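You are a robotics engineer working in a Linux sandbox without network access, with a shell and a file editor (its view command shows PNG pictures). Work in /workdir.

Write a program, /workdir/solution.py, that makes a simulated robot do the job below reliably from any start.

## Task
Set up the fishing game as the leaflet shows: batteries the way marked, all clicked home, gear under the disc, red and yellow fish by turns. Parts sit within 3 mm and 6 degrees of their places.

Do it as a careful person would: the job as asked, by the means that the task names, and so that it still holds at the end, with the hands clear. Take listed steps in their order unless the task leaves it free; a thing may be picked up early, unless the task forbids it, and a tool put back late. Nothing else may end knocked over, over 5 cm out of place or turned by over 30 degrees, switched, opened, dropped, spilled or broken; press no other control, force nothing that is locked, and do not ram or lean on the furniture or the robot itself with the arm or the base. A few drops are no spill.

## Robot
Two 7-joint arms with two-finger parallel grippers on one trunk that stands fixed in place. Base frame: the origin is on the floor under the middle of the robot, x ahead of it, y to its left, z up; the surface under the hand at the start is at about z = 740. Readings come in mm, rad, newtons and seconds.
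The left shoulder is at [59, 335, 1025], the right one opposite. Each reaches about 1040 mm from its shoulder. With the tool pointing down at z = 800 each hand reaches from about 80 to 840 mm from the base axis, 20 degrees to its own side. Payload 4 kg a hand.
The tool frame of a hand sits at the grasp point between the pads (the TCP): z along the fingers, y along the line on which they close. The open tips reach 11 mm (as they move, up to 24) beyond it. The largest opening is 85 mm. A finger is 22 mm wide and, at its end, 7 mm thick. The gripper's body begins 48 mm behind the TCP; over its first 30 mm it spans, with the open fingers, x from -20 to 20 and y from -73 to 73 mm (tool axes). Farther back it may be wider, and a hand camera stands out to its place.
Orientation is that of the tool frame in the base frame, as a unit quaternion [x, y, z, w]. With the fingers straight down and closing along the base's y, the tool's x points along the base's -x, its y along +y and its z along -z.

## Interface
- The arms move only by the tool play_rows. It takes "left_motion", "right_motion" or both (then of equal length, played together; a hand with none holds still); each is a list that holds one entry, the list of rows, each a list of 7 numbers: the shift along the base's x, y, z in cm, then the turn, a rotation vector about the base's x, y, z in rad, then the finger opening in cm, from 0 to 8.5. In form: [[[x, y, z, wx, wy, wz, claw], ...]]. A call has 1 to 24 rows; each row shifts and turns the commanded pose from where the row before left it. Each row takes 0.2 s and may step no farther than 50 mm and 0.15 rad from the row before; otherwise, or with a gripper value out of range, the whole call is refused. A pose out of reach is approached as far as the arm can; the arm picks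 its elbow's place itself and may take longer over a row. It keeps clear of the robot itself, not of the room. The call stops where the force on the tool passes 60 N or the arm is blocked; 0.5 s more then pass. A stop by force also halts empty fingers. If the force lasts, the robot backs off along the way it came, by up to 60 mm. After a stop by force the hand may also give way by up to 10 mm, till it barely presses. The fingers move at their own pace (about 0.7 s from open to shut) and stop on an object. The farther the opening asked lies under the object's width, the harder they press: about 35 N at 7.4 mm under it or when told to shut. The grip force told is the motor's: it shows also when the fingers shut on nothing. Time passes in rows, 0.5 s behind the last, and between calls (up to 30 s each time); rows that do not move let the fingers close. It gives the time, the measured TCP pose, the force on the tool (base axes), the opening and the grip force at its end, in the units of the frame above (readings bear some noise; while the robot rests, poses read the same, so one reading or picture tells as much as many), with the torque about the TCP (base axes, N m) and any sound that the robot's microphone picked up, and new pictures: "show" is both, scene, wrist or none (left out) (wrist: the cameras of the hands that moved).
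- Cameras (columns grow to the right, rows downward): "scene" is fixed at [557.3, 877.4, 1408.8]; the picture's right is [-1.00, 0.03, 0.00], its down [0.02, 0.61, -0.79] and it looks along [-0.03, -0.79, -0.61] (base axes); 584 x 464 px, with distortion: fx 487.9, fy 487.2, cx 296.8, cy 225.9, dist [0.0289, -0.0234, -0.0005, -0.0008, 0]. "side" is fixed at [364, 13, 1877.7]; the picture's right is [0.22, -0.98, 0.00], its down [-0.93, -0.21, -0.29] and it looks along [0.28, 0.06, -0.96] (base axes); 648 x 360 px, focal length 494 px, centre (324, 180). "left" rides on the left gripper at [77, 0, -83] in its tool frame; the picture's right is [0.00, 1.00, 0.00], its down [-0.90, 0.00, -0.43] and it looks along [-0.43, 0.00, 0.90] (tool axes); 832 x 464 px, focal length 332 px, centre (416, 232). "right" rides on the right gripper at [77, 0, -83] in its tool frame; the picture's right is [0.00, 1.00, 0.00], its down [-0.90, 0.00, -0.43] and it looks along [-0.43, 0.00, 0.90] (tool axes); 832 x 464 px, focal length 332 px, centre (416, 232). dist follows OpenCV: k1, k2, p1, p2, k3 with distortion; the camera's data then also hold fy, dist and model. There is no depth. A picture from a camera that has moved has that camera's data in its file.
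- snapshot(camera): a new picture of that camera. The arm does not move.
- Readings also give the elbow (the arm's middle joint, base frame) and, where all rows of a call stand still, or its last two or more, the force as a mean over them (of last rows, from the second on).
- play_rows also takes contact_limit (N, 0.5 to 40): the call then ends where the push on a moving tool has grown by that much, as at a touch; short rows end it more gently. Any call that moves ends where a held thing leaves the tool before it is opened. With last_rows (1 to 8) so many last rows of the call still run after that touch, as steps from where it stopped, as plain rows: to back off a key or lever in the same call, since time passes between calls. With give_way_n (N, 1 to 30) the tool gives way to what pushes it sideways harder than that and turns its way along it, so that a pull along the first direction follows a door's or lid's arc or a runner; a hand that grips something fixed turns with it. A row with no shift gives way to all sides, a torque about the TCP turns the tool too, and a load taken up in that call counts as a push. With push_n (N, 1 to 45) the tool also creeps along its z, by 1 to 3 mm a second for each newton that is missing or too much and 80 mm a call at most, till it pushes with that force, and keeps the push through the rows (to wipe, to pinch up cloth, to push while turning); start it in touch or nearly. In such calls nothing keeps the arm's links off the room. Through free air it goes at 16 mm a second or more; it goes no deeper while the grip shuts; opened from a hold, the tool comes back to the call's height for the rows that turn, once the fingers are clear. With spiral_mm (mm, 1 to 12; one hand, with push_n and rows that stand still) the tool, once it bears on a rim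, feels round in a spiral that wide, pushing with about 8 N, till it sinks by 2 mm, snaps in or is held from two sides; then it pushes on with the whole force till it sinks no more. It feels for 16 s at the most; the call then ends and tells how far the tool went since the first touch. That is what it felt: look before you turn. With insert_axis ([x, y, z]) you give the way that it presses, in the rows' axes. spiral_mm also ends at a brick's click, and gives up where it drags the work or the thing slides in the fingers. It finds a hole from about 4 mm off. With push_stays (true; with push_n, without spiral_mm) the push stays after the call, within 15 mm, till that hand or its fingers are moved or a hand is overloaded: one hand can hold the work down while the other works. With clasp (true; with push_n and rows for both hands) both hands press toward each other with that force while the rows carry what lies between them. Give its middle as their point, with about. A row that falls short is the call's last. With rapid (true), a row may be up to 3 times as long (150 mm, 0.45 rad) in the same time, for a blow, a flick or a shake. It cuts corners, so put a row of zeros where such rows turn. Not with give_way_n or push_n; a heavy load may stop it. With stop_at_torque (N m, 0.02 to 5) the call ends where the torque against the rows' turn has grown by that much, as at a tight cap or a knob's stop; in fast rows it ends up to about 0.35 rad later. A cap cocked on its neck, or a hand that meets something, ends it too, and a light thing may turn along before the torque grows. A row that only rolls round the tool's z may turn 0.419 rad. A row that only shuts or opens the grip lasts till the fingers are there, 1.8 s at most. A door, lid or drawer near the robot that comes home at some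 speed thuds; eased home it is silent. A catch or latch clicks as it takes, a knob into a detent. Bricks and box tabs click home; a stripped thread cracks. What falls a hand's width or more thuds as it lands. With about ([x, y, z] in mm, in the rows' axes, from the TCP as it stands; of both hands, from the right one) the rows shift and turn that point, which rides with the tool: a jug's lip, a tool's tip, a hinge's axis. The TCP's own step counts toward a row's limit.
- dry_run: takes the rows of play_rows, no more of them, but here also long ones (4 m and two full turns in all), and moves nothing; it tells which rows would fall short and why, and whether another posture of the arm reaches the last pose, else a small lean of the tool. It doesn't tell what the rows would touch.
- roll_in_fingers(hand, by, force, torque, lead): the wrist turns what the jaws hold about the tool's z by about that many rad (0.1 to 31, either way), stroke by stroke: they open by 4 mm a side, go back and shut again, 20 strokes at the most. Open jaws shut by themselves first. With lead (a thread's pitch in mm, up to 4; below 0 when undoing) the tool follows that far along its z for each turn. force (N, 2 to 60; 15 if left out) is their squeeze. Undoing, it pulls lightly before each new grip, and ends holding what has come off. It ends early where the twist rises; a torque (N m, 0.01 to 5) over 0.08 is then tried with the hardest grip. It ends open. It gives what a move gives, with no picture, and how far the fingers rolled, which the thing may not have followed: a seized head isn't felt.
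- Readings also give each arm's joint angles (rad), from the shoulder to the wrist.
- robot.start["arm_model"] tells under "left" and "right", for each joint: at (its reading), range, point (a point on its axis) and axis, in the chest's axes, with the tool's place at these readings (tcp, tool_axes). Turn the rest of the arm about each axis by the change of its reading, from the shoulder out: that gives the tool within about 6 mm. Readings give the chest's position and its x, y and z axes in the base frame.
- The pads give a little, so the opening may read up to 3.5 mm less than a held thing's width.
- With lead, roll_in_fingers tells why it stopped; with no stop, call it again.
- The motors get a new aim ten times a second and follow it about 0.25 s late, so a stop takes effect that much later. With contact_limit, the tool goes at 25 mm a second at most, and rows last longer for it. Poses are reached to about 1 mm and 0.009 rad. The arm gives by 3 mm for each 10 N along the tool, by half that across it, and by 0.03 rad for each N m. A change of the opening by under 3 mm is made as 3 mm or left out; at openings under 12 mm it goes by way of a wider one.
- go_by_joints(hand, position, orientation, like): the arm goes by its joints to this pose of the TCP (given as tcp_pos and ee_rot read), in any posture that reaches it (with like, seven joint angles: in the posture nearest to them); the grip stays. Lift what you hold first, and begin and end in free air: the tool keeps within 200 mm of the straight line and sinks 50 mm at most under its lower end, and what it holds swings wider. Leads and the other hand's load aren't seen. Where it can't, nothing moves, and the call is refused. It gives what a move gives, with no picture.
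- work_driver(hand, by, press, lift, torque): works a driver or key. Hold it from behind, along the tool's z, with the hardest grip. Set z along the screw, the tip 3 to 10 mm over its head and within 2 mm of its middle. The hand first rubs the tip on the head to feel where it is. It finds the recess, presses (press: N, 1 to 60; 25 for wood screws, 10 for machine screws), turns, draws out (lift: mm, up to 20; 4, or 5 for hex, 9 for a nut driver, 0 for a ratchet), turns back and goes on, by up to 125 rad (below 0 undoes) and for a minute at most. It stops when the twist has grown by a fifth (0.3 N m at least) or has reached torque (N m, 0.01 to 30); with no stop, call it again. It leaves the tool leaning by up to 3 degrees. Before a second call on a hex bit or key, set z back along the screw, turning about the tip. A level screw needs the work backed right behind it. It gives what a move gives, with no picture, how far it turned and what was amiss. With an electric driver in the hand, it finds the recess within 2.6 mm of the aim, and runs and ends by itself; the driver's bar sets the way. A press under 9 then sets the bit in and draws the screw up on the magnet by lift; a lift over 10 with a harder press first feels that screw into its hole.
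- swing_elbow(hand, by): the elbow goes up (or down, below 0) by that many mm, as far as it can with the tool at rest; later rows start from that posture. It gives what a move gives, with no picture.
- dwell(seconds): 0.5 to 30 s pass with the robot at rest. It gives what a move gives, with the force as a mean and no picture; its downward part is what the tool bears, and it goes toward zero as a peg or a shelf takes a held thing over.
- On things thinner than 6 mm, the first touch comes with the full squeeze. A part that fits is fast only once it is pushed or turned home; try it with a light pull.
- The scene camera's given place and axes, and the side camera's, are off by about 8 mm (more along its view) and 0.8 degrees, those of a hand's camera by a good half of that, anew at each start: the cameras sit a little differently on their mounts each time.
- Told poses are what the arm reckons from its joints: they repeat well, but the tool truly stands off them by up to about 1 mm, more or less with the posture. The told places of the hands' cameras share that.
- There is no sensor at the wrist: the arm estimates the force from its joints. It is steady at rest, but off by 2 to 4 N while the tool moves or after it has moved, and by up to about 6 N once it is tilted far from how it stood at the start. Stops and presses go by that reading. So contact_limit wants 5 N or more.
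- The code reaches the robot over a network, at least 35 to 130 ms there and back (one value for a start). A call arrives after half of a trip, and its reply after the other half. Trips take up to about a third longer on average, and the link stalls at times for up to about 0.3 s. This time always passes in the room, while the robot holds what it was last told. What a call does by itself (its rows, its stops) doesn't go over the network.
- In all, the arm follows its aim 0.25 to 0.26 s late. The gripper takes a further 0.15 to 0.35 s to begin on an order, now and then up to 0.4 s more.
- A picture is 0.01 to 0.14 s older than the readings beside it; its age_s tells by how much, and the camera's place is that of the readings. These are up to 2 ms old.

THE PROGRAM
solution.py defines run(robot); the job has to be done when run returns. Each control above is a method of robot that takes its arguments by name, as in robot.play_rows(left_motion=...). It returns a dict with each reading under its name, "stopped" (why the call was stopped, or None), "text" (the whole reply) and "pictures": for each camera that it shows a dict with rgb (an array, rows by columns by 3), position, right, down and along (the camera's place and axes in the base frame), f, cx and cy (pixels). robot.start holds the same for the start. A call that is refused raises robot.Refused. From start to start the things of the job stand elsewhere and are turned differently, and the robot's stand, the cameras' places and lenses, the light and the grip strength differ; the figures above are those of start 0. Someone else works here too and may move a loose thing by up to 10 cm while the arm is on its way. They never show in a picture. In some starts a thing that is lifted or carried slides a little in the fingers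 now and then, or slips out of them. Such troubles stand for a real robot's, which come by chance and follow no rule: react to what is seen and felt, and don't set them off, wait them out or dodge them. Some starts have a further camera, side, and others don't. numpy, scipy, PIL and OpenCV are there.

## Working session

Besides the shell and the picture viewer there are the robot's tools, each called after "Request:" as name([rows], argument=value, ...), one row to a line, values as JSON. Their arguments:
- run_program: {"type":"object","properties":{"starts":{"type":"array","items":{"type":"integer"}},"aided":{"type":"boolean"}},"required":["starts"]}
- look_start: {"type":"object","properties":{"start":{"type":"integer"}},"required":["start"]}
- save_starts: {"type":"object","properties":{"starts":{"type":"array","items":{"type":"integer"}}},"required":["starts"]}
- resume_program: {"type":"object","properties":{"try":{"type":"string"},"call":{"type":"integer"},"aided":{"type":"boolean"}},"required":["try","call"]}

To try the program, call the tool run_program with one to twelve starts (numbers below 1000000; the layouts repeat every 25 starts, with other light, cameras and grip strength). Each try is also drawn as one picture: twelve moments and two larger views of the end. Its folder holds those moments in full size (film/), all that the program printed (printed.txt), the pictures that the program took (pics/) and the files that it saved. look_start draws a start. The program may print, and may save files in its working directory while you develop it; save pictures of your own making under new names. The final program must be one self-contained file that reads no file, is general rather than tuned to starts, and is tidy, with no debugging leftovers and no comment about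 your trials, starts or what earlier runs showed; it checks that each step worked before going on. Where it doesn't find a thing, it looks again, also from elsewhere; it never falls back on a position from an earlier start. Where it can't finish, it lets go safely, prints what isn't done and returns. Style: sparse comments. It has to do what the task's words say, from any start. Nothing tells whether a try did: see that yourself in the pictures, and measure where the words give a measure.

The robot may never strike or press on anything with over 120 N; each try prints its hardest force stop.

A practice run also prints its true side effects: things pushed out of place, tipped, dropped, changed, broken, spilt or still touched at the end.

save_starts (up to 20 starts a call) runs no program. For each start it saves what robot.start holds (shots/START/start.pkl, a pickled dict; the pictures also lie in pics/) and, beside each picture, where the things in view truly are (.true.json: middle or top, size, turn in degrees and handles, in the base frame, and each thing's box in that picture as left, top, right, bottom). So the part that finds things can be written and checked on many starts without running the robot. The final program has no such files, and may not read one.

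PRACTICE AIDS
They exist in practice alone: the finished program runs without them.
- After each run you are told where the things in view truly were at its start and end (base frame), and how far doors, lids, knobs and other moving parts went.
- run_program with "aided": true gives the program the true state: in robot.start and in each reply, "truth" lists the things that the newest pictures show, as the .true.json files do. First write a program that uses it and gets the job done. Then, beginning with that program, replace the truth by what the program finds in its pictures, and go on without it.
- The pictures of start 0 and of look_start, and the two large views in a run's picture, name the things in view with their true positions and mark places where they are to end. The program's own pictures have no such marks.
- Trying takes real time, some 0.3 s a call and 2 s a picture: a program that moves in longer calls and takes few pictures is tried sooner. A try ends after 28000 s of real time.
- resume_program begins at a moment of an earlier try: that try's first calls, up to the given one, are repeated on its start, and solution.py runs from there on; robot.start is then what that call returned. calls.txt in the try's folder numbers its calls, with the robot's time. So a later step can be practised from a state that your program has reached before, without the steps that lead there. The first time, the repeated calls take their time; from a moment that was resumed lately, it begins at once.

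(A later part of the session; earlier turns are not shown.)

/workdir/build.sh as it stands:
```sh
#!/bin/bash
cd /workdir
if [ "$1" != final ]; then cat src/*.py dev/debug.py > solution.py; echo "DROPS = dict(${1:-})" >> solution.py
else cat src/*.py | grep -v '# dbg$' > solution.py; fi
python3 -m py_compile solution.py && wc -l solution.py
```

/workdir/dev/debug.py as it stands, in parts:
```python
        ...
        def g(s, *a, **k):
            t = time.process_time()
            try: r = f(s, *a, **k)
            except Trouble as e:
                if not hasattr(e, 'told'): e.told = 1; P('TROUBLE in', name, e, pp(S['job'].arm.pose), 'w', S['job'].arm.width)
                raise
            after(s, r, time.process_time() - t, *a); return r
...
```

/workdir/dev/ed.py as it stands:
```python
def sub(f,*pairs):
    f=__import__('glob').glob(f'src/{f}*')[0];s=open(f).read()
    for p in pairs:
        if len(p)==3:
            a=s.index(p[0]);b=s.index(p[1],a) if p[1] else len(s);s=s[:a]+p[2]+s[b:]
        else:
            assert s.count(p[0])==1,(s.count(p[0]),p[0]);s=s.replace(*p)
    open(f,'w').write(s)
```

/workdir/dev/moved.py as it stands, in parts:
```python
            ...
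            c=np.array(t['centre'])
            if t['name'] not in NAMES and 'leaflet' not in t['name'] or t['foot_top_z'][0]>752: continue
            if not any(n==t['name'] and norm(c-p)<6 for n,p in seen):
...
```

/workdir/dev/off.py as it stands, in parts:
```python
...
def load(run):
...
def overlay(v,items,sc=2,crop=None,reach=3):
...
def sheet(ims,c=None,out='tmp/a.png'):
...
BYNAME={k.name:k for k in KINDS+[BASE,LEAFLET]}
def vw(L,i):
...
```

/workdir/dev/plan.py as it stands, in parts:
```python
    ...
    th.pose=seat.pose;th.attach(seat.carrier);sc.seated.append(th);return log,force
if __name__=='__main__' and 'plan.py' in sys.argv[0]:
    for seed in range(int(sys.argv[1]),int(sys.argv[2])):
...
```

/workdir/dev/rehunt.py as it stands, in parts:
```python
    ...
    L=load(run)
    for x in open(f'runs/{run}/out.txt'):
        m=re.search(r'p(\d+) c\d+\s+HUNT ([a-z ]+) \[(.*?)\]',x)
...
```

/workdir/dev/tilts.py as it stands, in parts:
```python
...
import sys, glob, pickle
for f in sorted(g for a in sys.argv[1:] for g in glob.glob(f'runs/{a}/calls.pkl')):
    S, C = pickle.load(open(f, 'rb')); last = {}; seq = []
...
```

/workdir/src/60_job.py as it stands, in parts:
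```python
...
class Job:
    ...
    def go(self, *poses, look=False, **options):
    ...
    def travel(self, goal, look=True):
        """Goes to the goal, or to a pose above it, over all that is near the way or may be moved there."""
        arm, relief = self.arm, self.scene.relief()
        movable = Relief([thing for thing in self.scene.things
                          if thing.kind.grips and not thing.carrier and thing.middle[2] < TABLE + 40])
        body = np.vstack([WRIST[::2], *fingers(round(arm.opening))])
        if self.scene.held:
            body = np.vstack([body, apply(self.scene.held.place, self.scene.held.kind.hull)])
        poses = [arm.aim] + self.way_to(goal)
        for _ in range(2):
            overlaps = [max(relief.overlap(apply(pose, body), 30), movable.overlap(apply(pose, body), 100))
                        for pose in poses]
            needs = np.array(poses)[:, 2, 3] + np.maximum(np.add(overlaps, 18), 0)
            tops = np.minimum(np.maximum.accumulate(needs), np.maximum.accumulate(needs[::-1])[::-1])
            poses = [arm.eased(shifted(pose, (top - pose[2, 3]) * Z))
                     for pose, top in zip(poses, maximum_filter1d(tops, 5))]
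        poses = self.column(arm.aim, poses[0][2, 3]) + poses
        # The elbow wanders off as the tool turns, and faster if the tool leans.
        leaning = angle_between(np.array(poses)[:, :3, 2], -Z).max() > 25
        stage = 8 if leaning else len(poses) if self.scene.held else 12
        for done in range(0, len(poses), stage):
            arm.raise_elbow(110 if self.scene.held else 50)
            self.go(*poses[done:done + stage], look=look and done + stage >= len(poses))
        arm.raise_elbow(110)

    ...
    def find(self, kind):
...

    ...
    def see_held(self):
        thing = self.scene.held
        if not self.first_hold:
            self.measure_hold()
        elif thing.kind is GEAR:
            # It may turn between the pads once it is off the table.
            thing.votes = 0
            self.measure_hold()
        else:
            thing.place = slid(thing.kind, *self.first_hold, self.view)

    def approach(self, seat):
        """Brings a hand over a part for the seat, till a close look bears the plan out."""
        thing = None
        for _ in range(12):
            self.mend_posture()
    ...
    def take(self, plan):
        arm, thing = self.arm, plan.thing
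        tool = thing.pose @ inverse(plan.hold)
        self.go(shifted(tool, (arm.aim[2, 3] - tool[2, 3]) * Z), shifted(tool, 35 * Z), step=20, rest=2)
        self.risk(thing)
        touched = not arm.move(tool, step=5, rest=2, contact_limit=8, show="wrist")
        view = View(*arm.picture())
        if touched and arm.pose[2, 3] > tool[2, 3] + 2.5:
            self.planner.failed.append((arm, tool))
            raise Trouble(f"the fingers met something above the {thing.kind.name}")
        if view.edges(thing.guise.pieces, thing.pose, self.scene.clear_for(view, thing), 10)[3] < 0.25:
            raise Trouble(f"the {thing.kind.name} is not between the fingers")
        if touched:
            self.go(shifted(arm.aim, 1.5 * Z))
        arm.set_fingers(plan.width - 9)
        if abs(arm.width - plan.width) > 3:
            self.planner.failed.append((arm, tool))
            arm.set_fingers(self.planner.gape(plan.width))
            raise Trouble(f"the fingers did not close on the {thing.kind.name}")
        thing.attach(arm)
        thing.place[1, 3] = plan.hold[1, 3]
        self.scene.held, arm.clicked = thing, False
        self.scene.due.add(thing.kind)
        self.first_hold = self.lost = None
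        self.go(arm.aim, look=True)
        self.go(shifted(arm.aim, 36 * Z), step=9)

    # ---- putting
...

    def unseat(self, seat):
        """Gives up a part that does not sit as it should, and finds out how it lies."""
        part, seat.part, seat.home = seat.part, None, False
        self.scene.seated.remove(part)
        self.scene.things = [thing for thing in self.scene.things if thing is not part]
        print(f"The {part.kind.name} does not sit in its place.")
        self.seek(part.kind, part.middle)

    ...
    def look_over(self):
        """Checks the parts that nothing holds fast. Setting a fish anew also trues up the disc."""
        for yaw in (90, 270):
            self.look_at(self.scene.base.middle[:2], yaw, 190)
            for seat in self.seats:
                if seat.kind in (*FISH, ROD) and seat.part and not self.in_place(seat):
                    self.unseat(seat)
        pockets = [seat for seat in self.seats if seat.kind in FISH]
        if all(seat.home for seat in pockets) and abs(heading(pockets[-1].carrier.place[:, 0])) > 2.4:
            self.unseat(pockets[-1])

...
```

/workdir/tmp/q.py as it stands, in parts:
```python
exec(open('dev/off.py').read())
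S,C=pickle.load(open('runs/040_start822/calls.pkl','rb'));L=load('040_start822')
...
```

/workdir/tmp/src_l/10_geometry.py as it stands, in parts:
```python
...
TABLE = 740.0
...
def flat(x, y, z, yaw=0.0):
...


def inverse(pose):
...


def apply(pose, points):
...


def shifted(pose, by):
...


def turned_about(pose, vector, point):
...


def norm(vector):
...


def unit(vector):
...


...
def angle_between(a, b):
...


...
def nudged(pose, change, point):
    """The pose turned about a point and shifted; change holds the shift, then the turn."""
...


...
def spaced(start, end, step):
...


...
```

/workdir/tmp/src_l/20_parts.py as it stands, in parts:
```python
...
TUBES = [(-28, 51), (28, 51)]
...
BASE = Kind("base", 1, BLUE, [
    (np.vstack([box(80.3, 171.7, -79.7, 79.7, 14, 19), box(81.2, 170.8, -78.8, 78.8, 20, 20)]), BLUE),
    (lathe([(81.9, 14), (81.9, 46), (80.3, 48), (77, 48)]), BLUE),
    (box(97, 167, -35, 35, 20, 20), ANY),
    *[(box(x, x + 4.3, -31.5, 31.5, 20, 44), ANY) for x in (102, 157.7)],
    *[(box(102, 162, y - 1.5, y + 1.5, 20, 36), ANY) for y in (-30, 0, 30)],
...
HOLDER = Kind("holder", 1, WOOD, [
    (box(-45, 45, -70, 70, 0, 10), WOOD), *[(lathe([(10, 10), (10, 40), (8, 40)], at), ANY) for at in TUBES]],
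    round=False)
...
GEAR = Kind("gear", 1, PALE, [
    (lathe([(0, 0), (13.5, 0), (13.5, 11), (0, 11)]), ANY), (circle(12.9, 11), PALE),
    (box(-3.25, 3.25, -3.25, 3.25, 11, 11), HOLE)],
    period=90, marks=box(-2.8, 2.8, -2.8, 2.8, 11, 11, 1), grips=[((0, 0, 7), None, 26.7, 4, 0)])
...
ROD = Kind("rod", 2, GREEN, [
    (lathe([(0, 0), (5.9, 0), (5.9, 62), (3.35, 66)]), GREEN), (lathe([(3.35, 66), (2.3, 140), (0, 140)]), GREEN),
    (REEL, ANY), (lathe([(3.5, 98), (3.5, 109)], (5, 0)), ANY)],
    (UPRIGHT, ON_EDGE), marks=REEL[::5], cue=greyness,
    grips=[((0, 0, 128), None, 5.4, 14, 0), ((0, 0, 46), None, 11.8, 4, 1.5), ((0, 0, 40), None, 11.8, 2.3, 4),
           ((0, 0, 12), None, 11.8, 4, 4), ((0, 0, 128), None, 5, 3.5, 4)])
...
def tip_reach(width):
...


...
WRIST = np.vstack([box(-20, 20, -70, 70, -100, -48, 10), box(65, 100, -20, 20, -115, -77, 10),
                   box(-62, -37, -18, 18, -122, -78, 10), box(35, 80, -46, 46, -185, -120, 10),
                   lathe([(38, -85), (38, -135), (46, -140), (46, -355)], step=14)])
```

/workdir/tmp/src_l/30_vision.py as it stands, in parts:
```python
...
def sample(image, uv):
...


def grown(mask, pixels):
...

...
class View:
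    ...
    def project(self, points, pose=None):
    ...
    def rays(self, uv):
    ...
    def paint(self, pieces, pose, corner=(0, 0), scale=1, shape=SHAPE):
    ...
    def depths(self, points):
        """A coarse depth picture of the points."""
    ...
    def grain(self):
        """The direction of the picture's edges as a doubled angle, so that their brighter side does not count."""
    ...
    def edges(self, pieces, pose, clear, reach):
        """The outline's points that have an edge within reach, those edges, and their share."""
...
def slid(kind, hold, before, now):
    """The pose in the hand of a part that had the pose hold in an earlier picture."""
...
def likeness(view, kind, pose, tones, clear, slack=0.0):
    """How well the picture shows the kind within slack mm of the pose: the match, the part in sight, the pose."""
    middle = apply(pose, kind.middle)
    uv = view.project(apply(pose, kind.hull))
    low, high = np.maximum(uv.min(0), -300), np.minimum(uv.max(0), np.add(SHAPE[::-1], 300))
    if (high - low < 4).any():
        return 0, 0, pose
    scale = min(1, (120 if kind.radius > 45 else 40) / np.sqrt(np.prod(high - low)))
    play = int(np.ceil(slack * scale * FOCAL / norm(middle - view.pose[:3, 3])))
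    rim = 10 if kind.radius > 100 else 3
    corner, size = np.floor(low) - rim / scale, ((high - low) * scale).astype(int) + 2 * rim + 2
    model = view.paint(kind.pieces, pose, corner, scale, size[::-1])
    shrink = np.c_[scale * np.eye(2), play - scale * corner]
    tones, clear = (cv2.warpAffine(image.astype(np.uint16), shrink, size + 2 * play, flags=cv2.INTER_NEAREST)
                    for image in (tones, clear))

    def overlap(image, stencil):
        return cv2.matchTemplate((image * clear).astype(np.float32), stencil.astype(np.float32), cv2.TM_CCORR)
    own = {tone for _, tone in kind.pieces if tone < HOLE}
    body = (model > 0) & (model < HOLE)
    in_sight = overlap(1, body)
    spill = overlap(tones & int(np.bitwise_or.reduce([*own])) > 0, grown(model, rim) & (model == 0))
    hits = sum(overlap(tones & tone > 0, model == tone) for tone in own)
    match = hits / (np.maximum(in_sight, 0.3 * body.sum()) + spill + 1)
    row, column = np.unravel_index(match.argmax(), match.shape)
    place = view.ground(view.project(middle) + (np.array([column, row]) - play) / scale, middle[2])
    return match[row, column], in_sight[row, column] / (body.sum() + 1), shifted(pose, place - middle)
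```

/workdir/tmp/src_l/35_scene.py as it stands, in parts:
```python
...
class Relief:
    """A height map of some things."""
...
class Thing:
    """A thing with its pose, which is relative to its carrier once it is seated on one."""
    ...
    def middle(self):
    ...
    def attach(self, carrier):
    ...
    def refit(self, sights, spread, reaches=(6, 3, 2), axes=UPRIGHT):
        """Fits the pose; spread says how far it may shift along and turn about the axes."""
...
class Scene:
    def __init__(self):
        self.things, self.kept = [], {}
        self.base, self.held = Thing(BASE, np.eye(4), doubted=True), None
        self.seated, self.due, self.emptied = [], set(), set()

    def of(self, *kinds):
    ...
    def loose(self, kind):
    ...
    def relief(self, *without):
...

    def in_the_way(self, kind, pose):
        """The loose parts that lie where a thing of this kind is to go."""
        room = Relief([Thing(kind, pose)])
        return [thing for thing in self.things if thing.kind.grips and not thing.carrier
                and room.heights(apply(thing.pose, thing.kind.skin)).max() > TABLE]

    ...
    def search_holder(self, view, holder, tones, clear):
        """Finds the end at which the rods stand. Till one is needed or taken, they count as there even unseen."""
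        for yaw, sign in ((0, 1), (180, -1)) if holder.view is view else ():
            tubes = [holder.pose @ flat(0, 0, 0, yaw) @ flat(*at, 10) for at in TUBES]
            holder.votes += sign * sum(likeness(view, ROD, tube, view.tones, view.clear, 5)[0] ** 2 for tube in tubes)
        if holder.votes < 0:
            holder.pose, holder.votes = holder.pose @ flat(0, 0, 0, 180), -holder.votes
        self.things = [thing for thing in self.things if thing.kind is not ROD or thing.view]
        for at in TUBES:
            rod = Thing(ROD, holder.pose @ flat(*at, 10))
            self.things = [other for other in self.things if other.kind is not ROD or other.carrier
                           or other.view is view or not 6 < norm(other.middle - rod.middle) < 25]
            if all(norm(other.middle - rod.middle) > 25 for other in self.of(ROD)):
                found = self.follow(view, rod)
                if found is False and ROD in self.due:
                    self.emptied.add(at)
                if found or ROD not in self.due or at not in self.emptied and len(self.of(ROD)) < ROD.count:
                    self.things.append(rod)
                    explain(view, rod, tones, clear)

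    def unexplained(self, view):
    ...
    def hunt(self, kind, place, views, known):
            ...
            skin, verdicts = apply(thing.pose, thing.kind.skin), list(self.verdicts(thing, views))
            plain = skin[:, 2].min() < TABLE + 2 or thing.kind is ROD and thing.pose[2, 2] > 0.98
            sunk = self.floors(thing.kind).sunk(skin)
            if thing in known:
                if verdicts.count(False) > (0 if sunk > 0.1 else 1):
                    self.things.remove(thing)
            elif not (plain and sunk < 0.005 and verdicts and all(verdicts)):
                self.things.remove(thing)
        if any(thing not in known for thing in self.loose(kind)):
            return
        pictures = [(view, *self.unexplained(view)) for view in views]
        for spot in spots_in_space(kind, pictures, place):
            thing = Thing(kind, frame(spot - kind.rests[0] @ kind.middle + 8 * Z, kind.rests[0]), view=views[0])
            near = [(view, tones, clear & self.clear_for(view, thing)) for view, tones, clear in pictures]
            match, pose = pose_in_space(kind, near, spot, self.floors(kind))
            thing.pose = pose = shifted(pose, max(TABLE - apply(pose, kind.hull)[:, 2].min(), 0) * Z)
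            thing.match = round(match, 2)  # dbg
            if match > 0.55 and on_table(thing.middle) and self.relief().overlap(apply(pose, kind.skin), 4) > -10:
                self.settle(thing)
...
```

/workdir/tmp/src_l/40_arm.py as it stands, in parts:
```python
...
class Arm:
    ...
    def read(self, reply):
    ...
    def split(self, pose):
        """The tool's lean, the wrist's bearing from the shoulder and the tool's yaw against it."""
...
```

```bash
cd /workdir && export OMP_NUM_THREADS=1 && cp -r src tmp/src_m && cat > tmp/e.py <<'E'
exec(open('dev/ed.py').read())
sub('35',
("""        self.base, self.held = Thing(BASE, np.eye(4), doubted=True), None
        self.seated, self.due, self.emptied = [], set(), set()
""","""        self.base, self.held, self.holder = Thing(BASE, np.eye(4), doubted=True), None, None
        self.seated, self.due, self.emptied = [], set(), dict.fromkeys(TUBES, False)
"""),
("""    def in_the_way(self, kind, pose):""","""    def obstacles(self):
        \"\"\"Reliefs with the margins to keep: of all things, of those that may be moved, and of rods even if unseen.\"\"\"
        movable = [thing for thing in self.things
                   if thing.kind.grips and not thing.carrier and thing.middle[2] < TABLE + 40]
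        taken = [rod for rod in self.of(ROD) if rod.carrier]
        rods = [Thing(ROD, self.holder.pose @ flat(*at, 10)) for at in TUBES if self.holder and len(taken) < ROD.count]
        rods = [rod for rod in rods if all(norm((rod.middle - other.middle)[:2]) > 25 for other in taken)]
        return (self.relief(), 30), (Relief(movable), 100), (Relief(rods), 30 if self.of(HOLDER) else 130)

    def in_the_way(self, kind, pose):"""),
("""            holder.pose, holder.votes = holder.pose @ flat(0, 0, 0, 180), -holder.votes
""","""            holder.pose, holder.votes = holder.pose @ flat(0, 0, 0, 180), -holder.votes
        self.holder = holder
"""),
("""                if found is False and ROD in self.due:
                    self.emptied.add(at)
                if found or ROD not in self.due or at not in self.emptied and len(self.of(ROD)) < ROD.count:
""","""                if found is not None and ROD in self.due:
                    self.emptied[at] = not found
                if found or ROD not in self.due or not self.emptied[at] and len(self.of(ROD)) < ROD.count:
"""),
("""        if any(thing not in known for thing in self.loose(kind)):
            return
""","""        found = any(thing not in known for thing in self.loose(kind))
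        for holder in self.of(HOLDER):
            self.search_holder(views[-1], holder, *self.unexplained(views[-1]))
        if found:
            return
"""))
sub('60',
("""        arm, relief = self.arm, self.scene.relief()
        movable""","""        body = np.vstack([WRIST[::2]""","""        arm, obstacles = self.arm, self.scene.obstacles()
"""),
("""            overlaps = [max(relief.overlap(apply(pose, body), 30), movable.overlap(apply(pose, body), 100))
""","""            overlaps = [max(relief.overlap(apply(pose, body), margin) for relief, margin in obstacles)
"""),
("""        self.go(shifted(arm.aim, 36 * Z), step=9)
""","""        self.go(shifted(arm.aim, (62 if thing.kind is ROD else 36) * Z), step=9)
"""),
("""    def unseat(self, seat):""","""        self.scene.things = [thing for thing in self.scene.things if thing is not part]""",
"""    def vacate(self, seat):
        \"\"\"Counts the part in a seat as loose again.\"\"\"
        part, seat.part, seat.home = seat.part, None, False
        self.scene.seated.remove(part)
        part.attach(None)
        return part

    def unseat(self, seat):
        \"\"\"Gives up a part that does not sit as it should, and finds out how it lies.\"\"\"
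        part = self.vacate(seat)
"""),
("""            self.unseat(pockets[-1])""","""            self.vacate(pockets[-1])"""))
E
python3 tmp/e.py && cat > dev/slidtest.py <<'E'
exec(open('dev/off.py').read())
import re
def slid2(kind, hold, before, now, drops, tilts):
    pose, old, new = before.tool @ hold, before.grain(), now.grain()
    rows, columns = np.nonzero(grown(before.paint(kind.pieces, pose), 2) & (norm(old) > 0.3))
    ranges = before.depths(apply(pose, kind.skin))[rows // 4, columns // 4]
    keep = np.flatnonzero(ranges < 9999)[::len(rows) // 800 + 1]
    if len(keep) < 30: return None
    points = before.pose[:3, 3] + before.rays(np.c_[columns, rows][keep]) * ranges[keep, None]
    points, old = apply(inverse(pose), points), old[rows[keep], columns[keep]]
    def scored(down, drop, tilt):
        moved = nudged(hold, np.r_[drop * down, tilt * Y], (tip_reach(now.width) - 6) * Z)
        there = sample(new, now.project(apply(now.tool @ moved, points)))
        match = (old * there).sum() / np.sqrt((old ** 2).sum() * (there ** 2).sum() + 1)
        return match - 0.06 * bool(drop) - 0.11 * bool(tilt), drop, tilt, moved
    downs = [unit(-view.tool[2, :3] * (1, 0, 1)) for view in (before, now)]
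    return max((scored(down, drop, tilt) for down in downs for drop in drops for tilt in tilts), key=first)
def cases(run):
    L=load(run);lines=open(f'runs/{run}/out.txt').read().split('\n');kind=None;fresh=True
    for ln in lines:
        m=re.match(r'\d+s p(\d+) c\d+ +(\w+) ?(.*)',ln)
        if not m: continue
        p=int(m[1])
        if m[2]=='plan': kind=next(k for n,k in BYNAME.items() if m[3].startswith(n));fresh=True
        if m[2]=='held' and 'things' in L[p]:
            if fresh:
                c=[P for n,P in L[p]['things'] if n==kind.name]
                if not c: continue
                P=min(c,key=lambda P:norm(apply(P,kind.hull)-L[p]['tool'][:3,3]).min());hold=inverse(L[p]['tool'])@P;before=vw(L,p);fresh=False;n=0
            else:
                n+=1
                if n==1: yield p,kind,hold,before,vw(L,p),ln[ln.find('TRUE'):]
if __name__=='__main__':
  for run in sorted(g[5:] for a in sys.argv[1:] for g in glob.glob(f'runs/{a}')):
    for p,kind,hold,before,now,tr in cases(run):
        if kind is GEAR: continue
        a=slid2(kind,hold,before,now,[0],[0])
        lk=[likeness(v,kind,v.tool@hold,v.tones,v.clear)[0] for v in (before,now)]
        ed=[v.edges(kind.pieces,v.tool@hold,v.clear,2)[3] for v in (before,now)]
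        print(run,p,kind.name.replace(' ','_'),'%.2f'%(a[0] if a else -1),'%.2f %.2f %.2f %.2f'%(*lk,*ed),tr)
E
time python3 dev/slidtest.py '040*' '039_start81[2-5]' > tmp/slid.txt; wc -l tmp/slid.txt; sort -k4 -n tmp/slid.txt | head -40
```

```text
133 tmp/slid.txt
040_start821 116 rod 0.22 0.80 0.26 0.70 0.15 TRUE d[-6.5  9.8 19.2] yaw -8.0 tilt 8
040_start823 14 battery 0.39 0.70 0.63 0.71 0.24 TRUE d[-0.1 -0.6 -0.3] yaw -90.0 tilt 0
040_start823 71 red_fish 0.46 0.97 0.89 0.80 0.64 TRUE d[-1.  -0.4  0. ] yaw -85.0 tilt 1
039_start814 99 red_fish 0.50 0.97 0.95 0.69 0.56 TRUE d[-0.2 -0.1 -0.1] yaw -105.0 tilt 3
040_start820 160 yellow_fish 0.51 0.87 0.74 0.74 0.34 TRUE d[-0.1  0.5  0.2] yaw -154.0 tilt 0
039_start815 92 red_fish 0.55 0.97 0.97 0.68 0.51 TRUE d[0.1 0.3 0.6] yaw 4.0 tilt 2
040_start821 150 rod 0.55 0.74 0.83 0.61 0.72 TRUE d[ 0.5  3.4 -0.4] yaw -3.0 tilt 1
040_start823 77 yellow_fish 0.56 0.87 0.73 0.83 0.54 TRUE d[-0.  -0.5  0.3] yaw -100.0 tilt 0
039_start815 155 rod 0.59 0.98 0.92 0.86 0.91 TRUE d[-1.5 -1.   0.3] yaw 155.0 tilt 0
040_start821 81 red_fish 0.59 0.88 0.88 0.85 0.86 TRUE d[0.7 0.7 0.5] yaw -33.0 tilt 2
039_start813 142 rod 0.61 0.96 0.91 0.95 0.94 TRUE d[1.7 3.1 1. ] yaw -9.0 tilt 0
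039_start814 135 yellow_fish 0.62 0.94 0.96 0.61 0.63 TRUE d[-0.3 -0.5  0.8] yaw 36.0 tilt 2
039_start814 22 battery 0.62 0.78 0.67 0.62 0.67 TRUE d[-0.5  1.2  0.3] yaw -90.0 tilt 1
040_start822 134 rod 0.62 0.67 0.67 0.61 0.70 TRUE d[ 1.8 -0.7 -0.4] yaw 163.0 tilt 0
040_start823 22 battery 0.62 0.92 0.85 0.89 0.82 TRUE d[-0.1  0.6 -0.6] yaw -91.0 tilt 0
040_start824 94 rod 0.62 0.83 0.85 0.75 0.85 TRUE d[ 0.2 -2.  -0.1] yaw -173.0 tilt 0
040_start820 116 rod 0.65 0.83 0.80 0.70 0.56 TRUE d[ 1.6 -1.4  0.2] yaw -99.0 tilt 1
039_start812 14 battery 0.66 0.78 0.76 0.70 0.66 TRUE d[ 0.3 -0.5 -0.2] yaw -91.0 tilt 0
039_start815 87 red_fish 0.66 0.98 0.96 0.84 0.99 TRUE d[0.2 0.  0.2] yaw 136.0 tilt 89
040_start820 121 rod 0.66 0.76 0.55 0.62 0.48 TRUE d[ 0.  -3.   0.2] yaw -173.0 tilt 0
039_start812 84 red_fish 0.67 0.82 0.87 0.77 0.90 TRUE d[ 0.7  0.2 -0.8] yaw 143.0 tilt 2
040_start824 22 battery 0.67 0.69 0.67 0.72 0.63 TRUE d[-1.1  0.4 -0.1] yaw -173.0 tilt 0
040_start820 24 battery 0.68 0.73 0.59 0.63 0.69 TRUE d[-0.2  0.   0.4] yaw -167.0 tilt 1
040_start822 121 yellow_fish 0.68 0.73 0.82 0.71 0.76 TRUE d[-0.7 -1.3  0.5] yaw 131.0 tilt 2
040_start822 69 hub_cap 0.68 0.92 0.87 0.79 0.60 TRUE d[-0.8 -1.4 -0.6] yaw 139.0 tilt 5
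039_start813 129 rod 0.69 0.63 0.61 0.58 0.79 TRUE d[1.  2.6 0. ] yaw -8.0 tilt 0
039_start814 149 yellow_fish 0.69 0.88 0.89 0.71 0.80 TRUE d[-0.4 -0.9  0.8] yaw 14.0 tilt 2
040_start820 17 battery 0.69 0.78 0.67 0.69 0.65 TRUE d[-0.6 -0.8  0.2] yaw -166.0 tilt 0
040_start821 103 yellow_fish 0.69 0.83 0.85 0.74 0.66 TRUE d[1.3 0.  0.1] yaw -8.0 tilt 0
040_start822 62 hub_cap 0.69 0.90 0.90 0.83 0.77 TRUE d[ 0.7  0.7 -0.1] yaw 129.0 tilt 84
040_start824 99 rod 0.69 0.78 0.78 0.64 0.73 TRUE d[-0.3 -2.7 -0.2] yaw -171.0 tilt 0
039_start814 167 rod 0.70 0.81 0.86 0.65 0.80 TRUE d[ 1.2  0.1 -0.2] yaw -91.0 tilt 0
040_start820 98 yellow_fish 0.70 0.85 0.82 0.84 0.59 TRUE d[ 0.2 -0.3 -0.7] yaw -166.0 tilt 0
040_start823 102 rod 0.70 0.83 0.90 0.75 0.82 TRUE d[ 2.3 -0.2 -0.2] yaw -92.0 tilt 0
039_start812 126 rod 0.71 0.78 0.77 0.66 0.76 TRUE d[ 3.   0.3 -0.3] yaw -94.0 tilt 0
039_start815 141 rod 0.71 0.79 0.81 0.59 0.82 TRUE d[ 0.8  3.  -0.3] yaw -23.0 tilt 0
040_start820 84 red_fish 0.71 0.80 0.70 0.67 0.25 TRUE d[-0.7 -0.7 -4.1] yaw -176.0 tilt 2
040_start822 139 rod 0.72 0.73 0.74 0.63 0.75 TRUE d[ 0.9 -2.6 -0.3] yaw -174.0 tilt 0
039_start812 79 red_fish 0.73 0.97 0.96 0.77 0.89 TRUE d[0.2 0.5 0.6] yaw 0.0 tilt 90
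039_start813 71 red_fish 0.73 0.89 0.96 0.86 0.65 TRUE d[0.6 0.3 0.4] yaw -15.0 tilt 0
real	0m19.318s
user	0m17.379s
sys	0m1.679s
```

```bash
cd /workdir && export OMP_NUM_THREADS=1 && cat > tmp/q.py <<'E'
__name__='x'
exec(open('dev/slidtest.py').read())
L=load('040_start821')
p,kind,hold,before,now,tr=[c for c in cases('040_start821') if c[0]==116][0]
for i in (116,117,120,125):
    now=vw(L,i);t=min([t for t in L[i]['truth'] if 'rod' in t['name']],key=lambda t:norm(t['centre']-now.tool[:3,3]))
    def rep(n,h):
        P=now.tool@h;print(i,n,'lk %.2f ed %.2f'%(likeness(now,kind,P,now.tones,now.clear)[0],now.edges(kind.pieces,P,now.clear,2)[3]),apply(P,kind.middle)-t['centre'],'foot z',round(P[2,3]-t['foot_top_z'][0],1),'tilt',round(angle_between(P[:3,2],Z)),t['tilt'])
    rep('old',slid(kind,hold,before,now))
    r=slid2(kind,hold,before,now,spaced(-6,23,.5),spaced(-20,20,1));print(r[:3]);rep('wide',r[3])
    t0=time.time();down=unit(-now.tool[2,:3]*(1,0,1));piv=(tip_reach(now.width)-3)*Z
    c=[turned_about(shifted(hold,d*down),np.array([a,b,0.]),piv) for d in range(0,23,3) for a in range(-10,11,2) for b in range(-24,25,3)]
    s=[likeness(now,kind,now.tool@h,now.tones,now.clear)[0] for h in c]
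    out=[]
    for j in np.argsort(s)[::-1][:8]:
        th=Thing(kind,now.tool@c[j]);th.refit([(now,kind.pieces,now.clear,1)],(1,1,1,1,1,.1),(4,2,2),now.tool[:3,:3]);out.append((now.edges(kind.pieces,th.pose,now.clear,1)[3]+s[j],inverse(now.tool)@th.pose))
    rep('tone',c[int(np.argmax(s))]);rep('refit',max(out,key=first)[1]);print(time.time()-t0)
E
python3 tmp/q.py; awk '{print $1,$2,$3,$6/$5}' tmp/slid.txt | sort -k4 -n | head -5
```

```text
116 old lk 0.26 ed 0.15 [-6.5   9.82 19.16] foot z 20.2 tilt 0 8
(np.float32(0.21824457), np.float64(0.0), np.float64(0.0))
116 wide lk 0.26 ed 0.15 [-6.5   9.82 19.16] foot z 20.2 tilt 0 8
116 tone lk 0.90 ed 0.87 [ 2.93  2.7  -1.47] foot z 0.5 tilt 9 8
116 refit lk 0.89 ed 0.87 [ 3.98  2.16 -1.05] foot z 1.0 tilt 10 8
3.5109777450561523
117 old lk 0.28 ed 0.13 [-6.61  9.25 19.46] foot z 20.5 tilt 0 8
(np.float32(0.21998388), np.float64(0.0), np.float64(0.0))
117 wide lk 0.28 ed 0.13 [-6.61  9.25 19.46] foot z 20.5 tilt 0 8
117 tone lk 0.85 ed 0.81 [ 2.84  2.07 -1.12] foot z 0.9 tilt 10 8
117 refit lk 0.86 ed 0.82 [ 3.47  1.95 -0.96] foot z 1.1 tilt 10 8
3.6407573223114014
120 old lk 0.36 ed 0.20 [-8.76  8.27 20.16] foot z 21.2 tilt 0 9
(np.float32(0.26775327), np.float64(0.0), np.float64(0.0))
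120 wide lk 0.36 ed 0.20 [-8.76  8.27 20.16] foot z 21.2 tilt 0 9
120 tone lk 0.87 ed 0.82 [ 4.73  2.43 -0.09] foot z 2.4 tilt 12 9
120 refit lk 0.88 ed 0.83 [4.74 1.61 0.09] foot z 2.6 tilt 12 9
3.84352970123291
125 old lk 0.37 ed 0.21 [-10.05   8.63  19.56] foot z 20.6 tilt 0 10
(np.float32(0.36649412), np.float64(0.0), np.float64(0.0))
125 wide lk 0.37 ed 0.21 [-10.05   8.63  19.56] foot z 20.6 tilt 0 10
125 tone lk 0.89 ed 0.86 [ 3.45  2.85 -0.67] foot z 1.9 tilt 12 10
125 refit lk 0.88 ed 0.89 [ 4.25  2.3  -0.21] foot z 2.4 tilt 12 10
4.062824726104736
040_start821 116 rod 0.325
040_start820 121 rod 0.723684
039_start814 119 yellow_fish 0.755319
039_start814 141 yellow_fish 0.765957
039_start812 108 yellow_fish 0.771739
```

```bash
cd /workdir && export OMP_NUM_THREADS=1 && cat > tmp/e.py <<'E'
exec(open('dev/ed.py').read())
sub('30',
("""    return match[row, column], in_sight[row, column] / (body.sum() + 1), shifted(pose, place - middle)
""","""    return match[row, column], in_sight[row, column] / (body.sum() + 1), shifted(pose, place - middle)


def rod_match(hold, view):
    return likeness(view, ROD, view.tool @ hold, view.tones, view.clear)[0]


def dangling(hold, view):
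    \"\"\"The pose in the hand of a rod that has slid far down from the pose hold and may have swung to any side.\"\"\"
    down, tips = unit(-view.tool[2, :3] * (1, 0, 1)), (tip_reach(view.width) - 3) * Z
    holds = [turned_about(shifted(hold, drop * down), aside * X + tilt * Y, tips)
             for drop, aside, tilt in product(range(0, 23, 3), range(-10, 11, 2), range(-26, 27, 2))]
    return max(holds, key=lambda hold: rod_match(hold, view))
"""))
sub('60',
("""            thing.place = slid(thing.kind, *self.first_hold, self.view)
""","""            thing.place = slid(thing.kind, *self.first_hold, self.view)
            if thing.kind is ROD and rod_match(thing.place, self.view) < 0.6 * rod_match(*self.first_hold):
                hold = dangling(self.first_hold[0], self.view)
                if rod_match(hold, self.view) > 0.85 * rod_match(*self.first_hold):
                    thing.place, self.first_hold = hold, (hold, self.view)
"""))
E
python3 tmp/e.py && cat > tmp/q.py <<'E'
__name__='x'
exec(open('dev/slidtest.py').read())
out=[]
for run in sorted(g[5:] for a in ('03*','040*') for g in glob.glob(f'runs/{a}')):
    try: cs=[c for c in cases(run) if c[1] is ROD]
    except Exception as e: continue
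    for p,kind,hold,before,now,tr in cs:
        h=slid(kind,hold,before,now);out.append((round(float(rod_match(h,now)/rod_match(hold,before)),2),round(float(rod_match(hold,before)),2),run,p,tr))
print(len(out))
for o in sorted(out)[:10]: print(*o)
E
time python3 tmp/q.py; ./build.sh "{'spin':1}"
```

```text
73
0.0 0.79 031_start721 251 TRUE d[-0.   0.3  0. ] yaw -90.0 tilt 96
0.32 0.8 040_start821 116 TRUE d[-6.5  9.8 19.2] yaw -8.0 tilt 8
0.56 0.55 034_start700 177 TRUE d[-1.2  2.  -1. ] yaw 17.0 tilt 0
0.73 0.76 040_start820 121 TRUE d[ 0.  -3.   0.2] yaw -173.0 tilt 0
0.82 0.8 030_start2021 99 TRUE d[-1.5  3.7 -0.1] yaw 20.0 tilt 0
0.89 0.7 034_start720 163 TRUE d[ 1.8 -1.3 -0.3] yaw -143.0 tilt 0
0.91 0.75 039_start816 173 TRUE d[ 0.6  0.7 -2.9] yaw -51.0 tilt 48
0.93 0.98 039_start815 155 TRUE d[-1.5 -1.   0.3] yaw 155.0 tilt 0
0.94 0.76 031_start719 164 TRUE d[-1.8 -2.2  0. ] yaw 141.0 tilt 0
0.94 0.95 040_start821 139 TRUE d[ 0.6 -4.4  2.7] yaw -167.0 tilt 2
2277 solution.py
real	0m36.729s
user	0m32.301s
sys	0m3.852s
```

```bash
cd /workdir && export OMP_NUM_THREADS=1 && cat > tmp/q.py <<'E'
__name__='x'
exec(open('dev/slidtest.py').read())
ims=[]
for run,i in (('031_start721',251),('034_start700',177),('040_start820',121),('040_start821',116)):
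    p,kind,hold,before,now,tr=[c for c in cases(run) if c[0]==i][0]
    h=slid(kind,hold,before,now);d=dangling(hold,now)
    print(run,[round(float(x),2) for x in (rod_match(hold,before),rod_match(h,now),rod_match(d,now))],[round(float(v.edges(ROD.pieces,v.tool@x,v.clear,2)[3]),2) for v,x in((before,hold),(now,h),(now,d))],(d-h)[:3,3])
    ims+=[overlay(before,[(ROD.pieces,before.tool@hold)],1,(416,200,280,400)),overlay(now,[(ROD.pieces,now.tool@h)],1,(416,200,280,400)),overlay(now,[(ROD.pieces,now.tool@d)],1,(416,200,280,400))]
sheet(ims,6)
E
python3 tmp/q.py
```

```text
031_start721 [0.79, 0.0, 0.0] [0.77, 0.0, 0.0] [-11.57   4.45  15.35]
034_start700 [0.55, 0.31, 0.68] [0.86, 0.61, 0.34] [-22.11  -7.04  -6.86]
040_start820 [0.76, 0.55, 0.83] [0.62, 0.48, 0.07] [-28.98   0.     8.33]
040_start821 [0.8, 0.26, 0.91] [0.7, 0.15, 0.87] [-20.51  -9.65  23.17]
```

View /workdir/tmp/a.png

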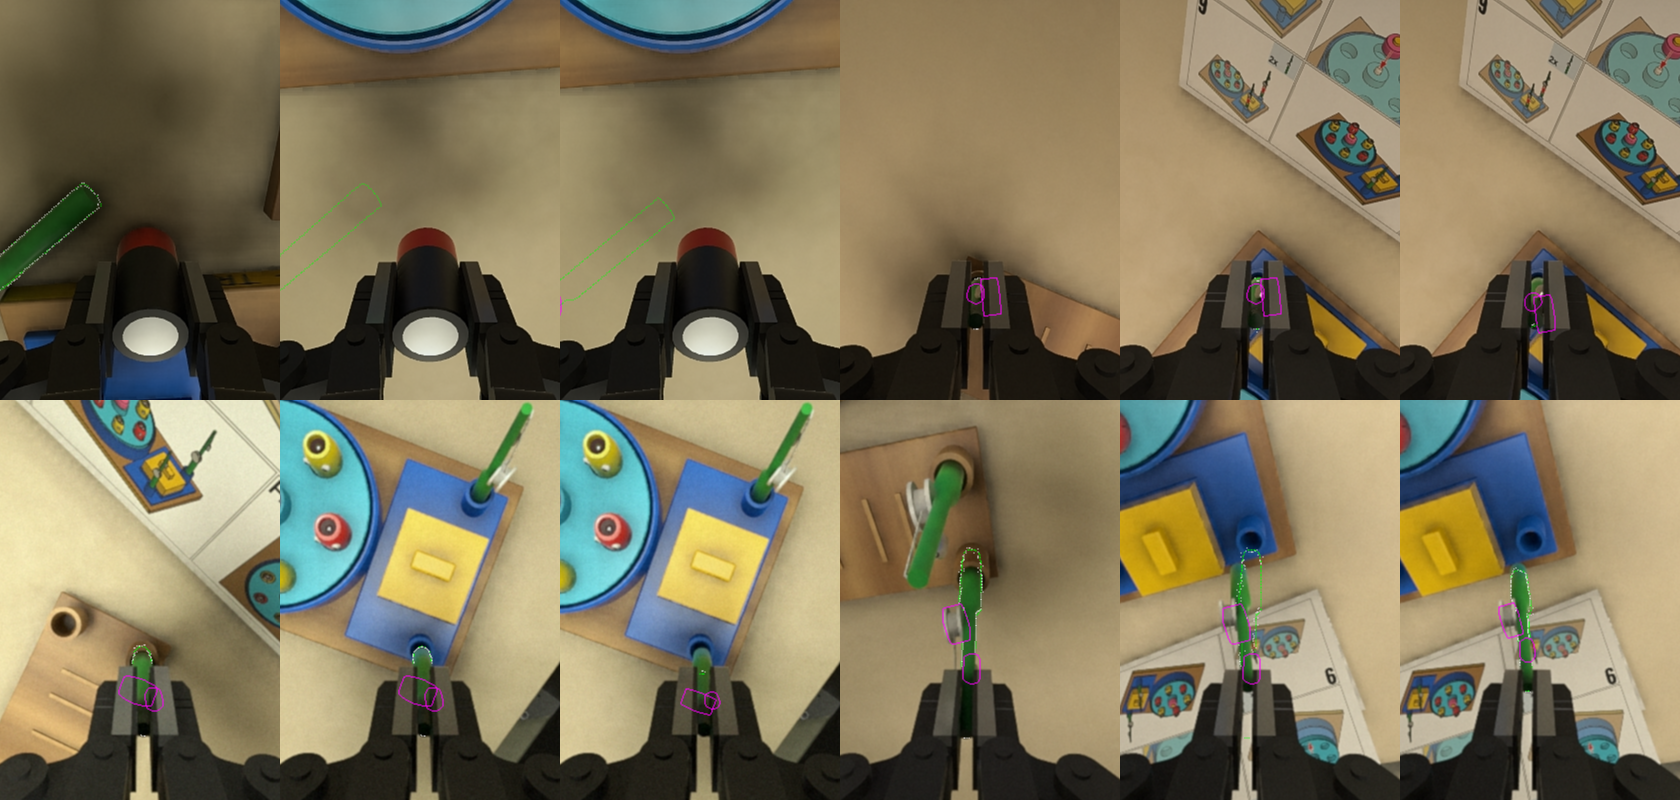

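```bash
cd /workdir && export OMP_NUM_THREADS=1 && cat > tmp/e.py <<'E'
exec(open('dev/ed.py').read())
sub('30',
("""    return likeness(view, ROD, view.tool @ hold, view.tones, view.clear)[0]
""","""    match, seen, pose = likeness(view, ROD, view.tool @ hold, view.tones, view.clear)
    return match * view.edges(ROD.pieces, pose, view.clear, 2)[3] if match > 0.3 and seen > 0.4 else 0
"""))
sub('60',
("""            if thing.kind is ROD and rod_match(thing.place, self.view) < 0.6 * rod_match(*self.first_hold):
""","""            if thing.kind is ROD and rod_match(thing.place, self.view) < 0.3 * rod_match(*self.first_hold):
"""),
("""> 0.85 * rod_match(*self.first_hold):""","""> 0.55:"""))
E
python3 tmp/e.py && cat > tmp/q.py <<'E'
__name__='x'
exec(open('dev/slidtest.py').read())
out=[]
for run in sorted(g[5:] for a in ('03*','040*') for g in glob.glob(f'runs/{a}')):
    try: cs=[c for c in cases(run) if c[1] is ROD]
    except Exception as e: continue
    for p,kind,hold,before,now,tr in cs:
        h=slid(kind,hold,before,now);a,b=float(rod_match(hold,before)),float(rod_match(h,now));out.append((round((b+1e-3)/(a+1e-3),2),round(a,2),run,p))
        if b<0.7*a:
            t=time.time();d=dangling(hold,now);print(out[-1],round(float(rod_match(d,now)),2),(d-h)[:3,3],round(time.time()-t))
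print(len(out),sum(o[1]==0 for o in out))
E
time python3 tmp/q.py
```

```text
(0.69, 0.72, '030_start2021', 99) 0.57 [-4.22  0.    2.88] 6
(0.0, 0.61, '031_start721', 251) 0.0 [-11.57   4.45  15.35] 7
(0.0, 0.91, '031_start721', 264) 0.52 [-3.93 -0.   13.07] 14
(0.4, 0.47, '034_start700', 177) 0.27 [ 4.49 11.25  9.34] 4
(0.68, 0.6, '034_start710', 219) 0.73 [-42.42  -3.45 -27.16] 5
(0.0, 0.93, '034_start710', 243) 0.4 [-7.73  0.   29.19] 13
(0.0, 0.82, '034_start720', 176) 0.0 [-13.68   5.26  12.37] 12
(0.0, 0.92, '039_start813', 142) 0.7 [-5.8  -1.52 13.86] 13
(0.0, 0.85, '039_start815', 155) 0.91 [-9.29  0.   20.38] 13
(0.13, 0.75, '039_start816', 173) 0.62 [-4.63  0.   -4.73] 4
(0.57, 0.47, '040_start820', 121) 0.66 [-14.92   0.    12.89] 5
(0.0, 0.56, '040_start821', 116) 0.79 [-20.51  -9.65  23.17] 7
73 0
real	2m19.795s
user	2m14.723s
sys	0m4.217s
```

```bash
cd /workdir && export OMP_NUM_THREADS=1 && cat > tmp/e.py <<'E'
exec(open('dev/ed.py').read())
sub('30',
("""    match, seen, pose = likeness(view, ROD, view.tool @ hold""","""

def dangling""","""    pose = view.tool @ hold
    return likeness(view, ROD, pose, view.tones, view.clear)[0] * view.edges(ROD.pieces, pose, view.clear, 2)[3]
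"""))
E
python3 tmp/e.py && sed -i 's/if b<0.7\*a:/if b<0.5*a:/' tmp/q.py && time python3 tmp/q.py; tail -18 src/30_vision.py; ./build.sh "{'spin':1}"
```

```text
(0.0, 0.61, '031_start721', 251) 0.0 [-11.57   4.45  15.35] 10
(0.4, 0.47, '034_start700', 177) 0.49 [-24.04  -7.21  -4.57] 5
(0.13, 0.75, '039_start816', 173) 0.62 [-4.63  0.   -4.73] 6
(0.07, 0.56, '040_start821', 116) 0.79 [-20.51  -9.65  23.17] 9
73 0
    row, column = np.unravel_index(match.argmax(), match.shape)
    place = view.ground(view.project(middle) + (np.array([column, row]) - play) / scale, middle[2])
    return match[row, column], in_sight[row, column] / (body.sum() + 1), shifted(pose, place - middle)


def rod_match(hold, view):
    pose = view.tool @ hold
    return likeness(view, ROD, pose, view.tones, view.clear)[0] * view.edges(ROD.pieces, pose, view.clear, 2)[3]


def dangling(hold, view):
    """The pose in the hand of a rod that has slid far down from the pose hold and may have swung to any side."""
    down, tips = unit(-view.tool[2, :3] * (1, 0, 1)), (tip_reach(view.width) - 3) * Z
    holds = [turned_about(shifted(hold, drop * down), aside * X + tilt * Y, tips)
             for drop, aside, tilt in product(range(0, 23, 3), range(-10, 11, 2), range(-26, 27, 2))]
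    return max(holds, key=lambda hold: rod_match(hold, view))


2278 solution.py
real	1m7.413s
user	1m2.693s
sys	0m4.142s
```

Request:
run_program(starts=[820,821,822], aided=true)

```text
start 820: the program ran to its end; ended at 980 s after 419 calls; force stops 0; side effects: none; picture: runs/041_start820/film.png
truly, at the start (base frame, mm): fishing game base middle [456.0, 65.0, 776.0], turned -167.0 degrees; drive gear middle [380.0, -135.0, 745.0], turned 81.0 degrees; pond disc middle [535.0, 294.0, 760.0], turned 10.0 degrees; red toy fish middle [680.0, 122.0, 760.0], turned -174.0 degrees; yellow toy fish middle [696.0, 197.0, 760.0], turned -25.0 degrees; red toy fish middle [727.0, 321.0, 760.0], turned 4.0 degrees; yellow toy fish middle [499.0, 422.0, 760.0], turned -100.0 degrees; red toy fish middle [629.0, 510.0, 760.0], turned 71.0 degrees; yellow toy fish middle [567.0, 534.0, 760.0], turned -52.0 degrees; toy fishing rod middle [751.0, -31.0, 820.0], turned -76.0 degrees; toy fishing rod middle [765.0, -86.0, 820.0], turned -76.0 degrees; round battery middle [681.0, 28.0, 753.0], turned -21.0 degrees; round battery middle [521.0, -109.0, 753.0], turned -90.0 degrees; battery cover middle [643.0, -249.0, 758.0], turned 155.0 degrees; hub cap middle [531.0, -284.0, 749.0], turned -113.0 degrees; parts holder middle [708.0, -71.0, 760.0], turned -76.0 degrees
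truly, at the end (base frame, mm): fishing game base middle [456.0, 65.0, 776.0], turned -167.0 degrees; drive gear middle [440.0, 61.0, 765.0], turned 102.0 degrees; pond disc middle [497.0, 74.0, 783.0], turned 12.0 degrees; red toy fish middle [445.0, 64.0, 795.0], turned 177.0 degrees; yellow toy fish middle [551.0, 85.0, 795.0], turned -170.0 degrees; red toy fish middle [515.0, 125.0, 795.0], turned -164.0 degrees; yellow toy fish middle [480.0, 22.0, 795.0], turned -174.0 degrees; red toy fish middle [533.0, 33.0, 795.0], turned 143.0 degrees; yellow toy fish middle [462.0, 113.0, 795.0], turned -164.0 degrees; toy fishing rod middle [367.0, -21.0, 830.0], turned -102.0 degrees; toy fishing rod middle [339.0, 106.0, 830.0], turned -178.0 degrees; round battery middle [365.0, 59.0, 773.0], turned -167.0 degrees; round battery middle [372.0, 29.0, 773.0], turned -167.0 degrees; battery cover middle [368.0, 44.0, 786.0], turned -166.0 degrees; hub cap middle [497.0, 74.0, 814.0], turned -116.0 degrees
Trying again: the red fish has slipped out of the fingers.

start 821: the program ran to its end; ended at 1022 s after 438 calls; force stops 0; side effects: none; picture: runs/041_start821/film.png
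truly, at the start (base frame, mm): fishing game base middle [581.0, -135.0, 776.0], turned 3.0 degrees; drive gear middle [403.0, -374.0, 745.0], turned -83.0 degrees; pond disc middle [564.0, 137.0, 760.0], turned -131.0 degrees; red toy fish middle [792.0, 127.0, 760.0], turned 94.0 degrees; yellow toy fish middle [772.0, 70.0, 760.0], turned -106.0 degrees; red toy fish middle [897.0, 138.0, 760.0], turned 109.0 degrees; yellow toy fish middle [407.0, 228.0, 760.0], turned -62.0 degrees; red toy fish middle [452.0, 290.0, 760.0], turned -176.0 degrees; yellow toy fish middle [651.0, 332.0, 760.0], turned 131.0 degrees; toy fishing rod middle [590.0, -274.0, 820.0], turned -92.0 degrees; toy fishing rod middle [588.0, -330.0, 820.0], turned -92.0 degrees; round battery middle [691.0, -383.0, 753.0], turned 70.0 degrees; round battery middle [668.0, -309.0, 753.0], turned 84.0 degrees; battery cover middle [546.0, -574.0, 758.0], turned 70.0 degrees; hub cap middle [564.0, -433.0, 749.0], turned -115.0 degrees; parts holder middle [538.0, -300.0, 760.0], turned -92.0 degrees
truly, at the end (base frame, mm): fishing game base middle [581.0, -135.0, 776.0], turned 3.0 degrees; drive gear middle [597.0, -134.0, 765.0], turned -87.0 degrees; pond disc middle [539.0, -137.0, 783.0], turned -117.0 degrees; red toy fish middle [509.0, -92.0, 795.0], turned 5.0 degrees; yellow toy fish middle [568.0, -183.0, 795.0], turned -140.0 degrees; red toy fish middle [593.0, -133.0, 795.0], turned 129.0 degrees; yellow toy fish middle [563.0, -89.0, 795.0], turned 2.0 degrees; red toy fish middle [514.0, -186.0, 795.0], turned 0.0 degrees; yellow toy fish middle [486.0, -139.0, 795.0], turned 0.0 degrees; toy fishing rod middle [681.0, -68.0, 830.0], turned -3.0 degrees; toy fishing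 rod middle [688.0, -196.0, 830.0], turned 7.0 degrees; round battery middle [670.0, -115.0, 773.0], turned 3.0 degrees; round battery middle [672.0, -145.0, 773.0], turned 4.0 degrees; battery cover middle [671.0, -130.0, 786.0], turned 3.0 degrees; hub cap middle [539.0, -137.0, 814.0], turned -146.0 degrees; parts holder middle [538.0, -300.0, 760.0], turned -92.0 degrees
Trying again: the disc is not between the fingers.
Trying again: the red fish has slipped out of the fingers.
Trying again: the red fish has slipped out of the fingers.

start 822: the program ran to its end; ended at 809 s after 348 calls; force stops 0; side effects: none; picture: runs/041_start822/film.png
truly, at the start (base frame, mm): fishing game base middle [575.0, -19.0, 776.0], turned 174.0 degrees; drive gear middle [442.0, -263.0, 745.0], turned 92.0 degrees; pond disc middle [480.0, 205.0, 760.0], turned -11.0 degrees; red toy fish middle [729.0, 129.0, 760.0], turned -154.0 degrees; yellow toy fish middle [707.0, 228.0, 760.0], turned 133.0 degrees; red toy fish middle [746.0, 302.0, 760.0], turned -119.0 degrees; yellow toy fish middle [468.0, 419.0, 760.0], turned 152.0 degrees; red toy fish middle [605.0, 391.0, 760.0], turned 141.0 degrees; yellow toy fish middle [675.0, 300.0, 760.0], turned 94.0 degrees; toy fishing rod middle [664.0, -200.0, 820.0], turned -85.0 degrees; toy fishing rod middle [669.0, -255.0, 820.0], turned -85.0 degrees; round battery middle [766.0, -261.0, 753.0], turned 85.0 degrees; round battery middle [436.0, -152.0, 753.0], turned 54.0 degrees; battery cover middle [665.0, -429.0, 758.0], turned -136.0 degrees; hub cap middle [843.0, -354.0, 749.0], turned -133.0 degrees
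truly, at the end (base frame, mm): fishing game base middle [576.0, -19.0, 776.0], turned 174.0 degrees; drive gear middle [560.0, -17.0, 765.0], turned 82.0 degrees; pond disc middle [617.0, -24.0, 783.0], turned -8.0 degrees; red toy fish middle [637.0, -74.0, 795.0], turned 173.0 degrees; yellow toy fish middle [584.0, -67.0, 795.0], turned 172.0 degrees; red toy fish middle [651.0, 18.0, 795.0], turned 171.0 degrees; yellow toy fish middle [671.0, -32.0, 795.0], turned 171.0 degrees; red toy fish middle [565.0, -16.0, 795.0], turned 93.0 degrees; yellow toy fish middle [597.0, 26.0, 795.0], turned 137.0 degrees; toy fishing rod middle [480.0, 59.0, 830.0], turned 159.0 degrees; toy fishing rod middle [465.0, -69.0, 830.0], turned 171.0 degrees; round battery middle [488.0, 6.0, 773.0], turned 173.0 degrees; round battery middle [485.0, -24.0, 773.0], turned 174.0 degrees; battery cover middle [486.0, -9.0, 786.0], turned 174.0 degrees; hub cap middle [617.0, -23.0, 814.0], turned -164.0 degrees; parts holder middle [615.0, -232.0, 760.0], turned -85.0 degrees
Trying again: the red fish is not between the fingers.
```

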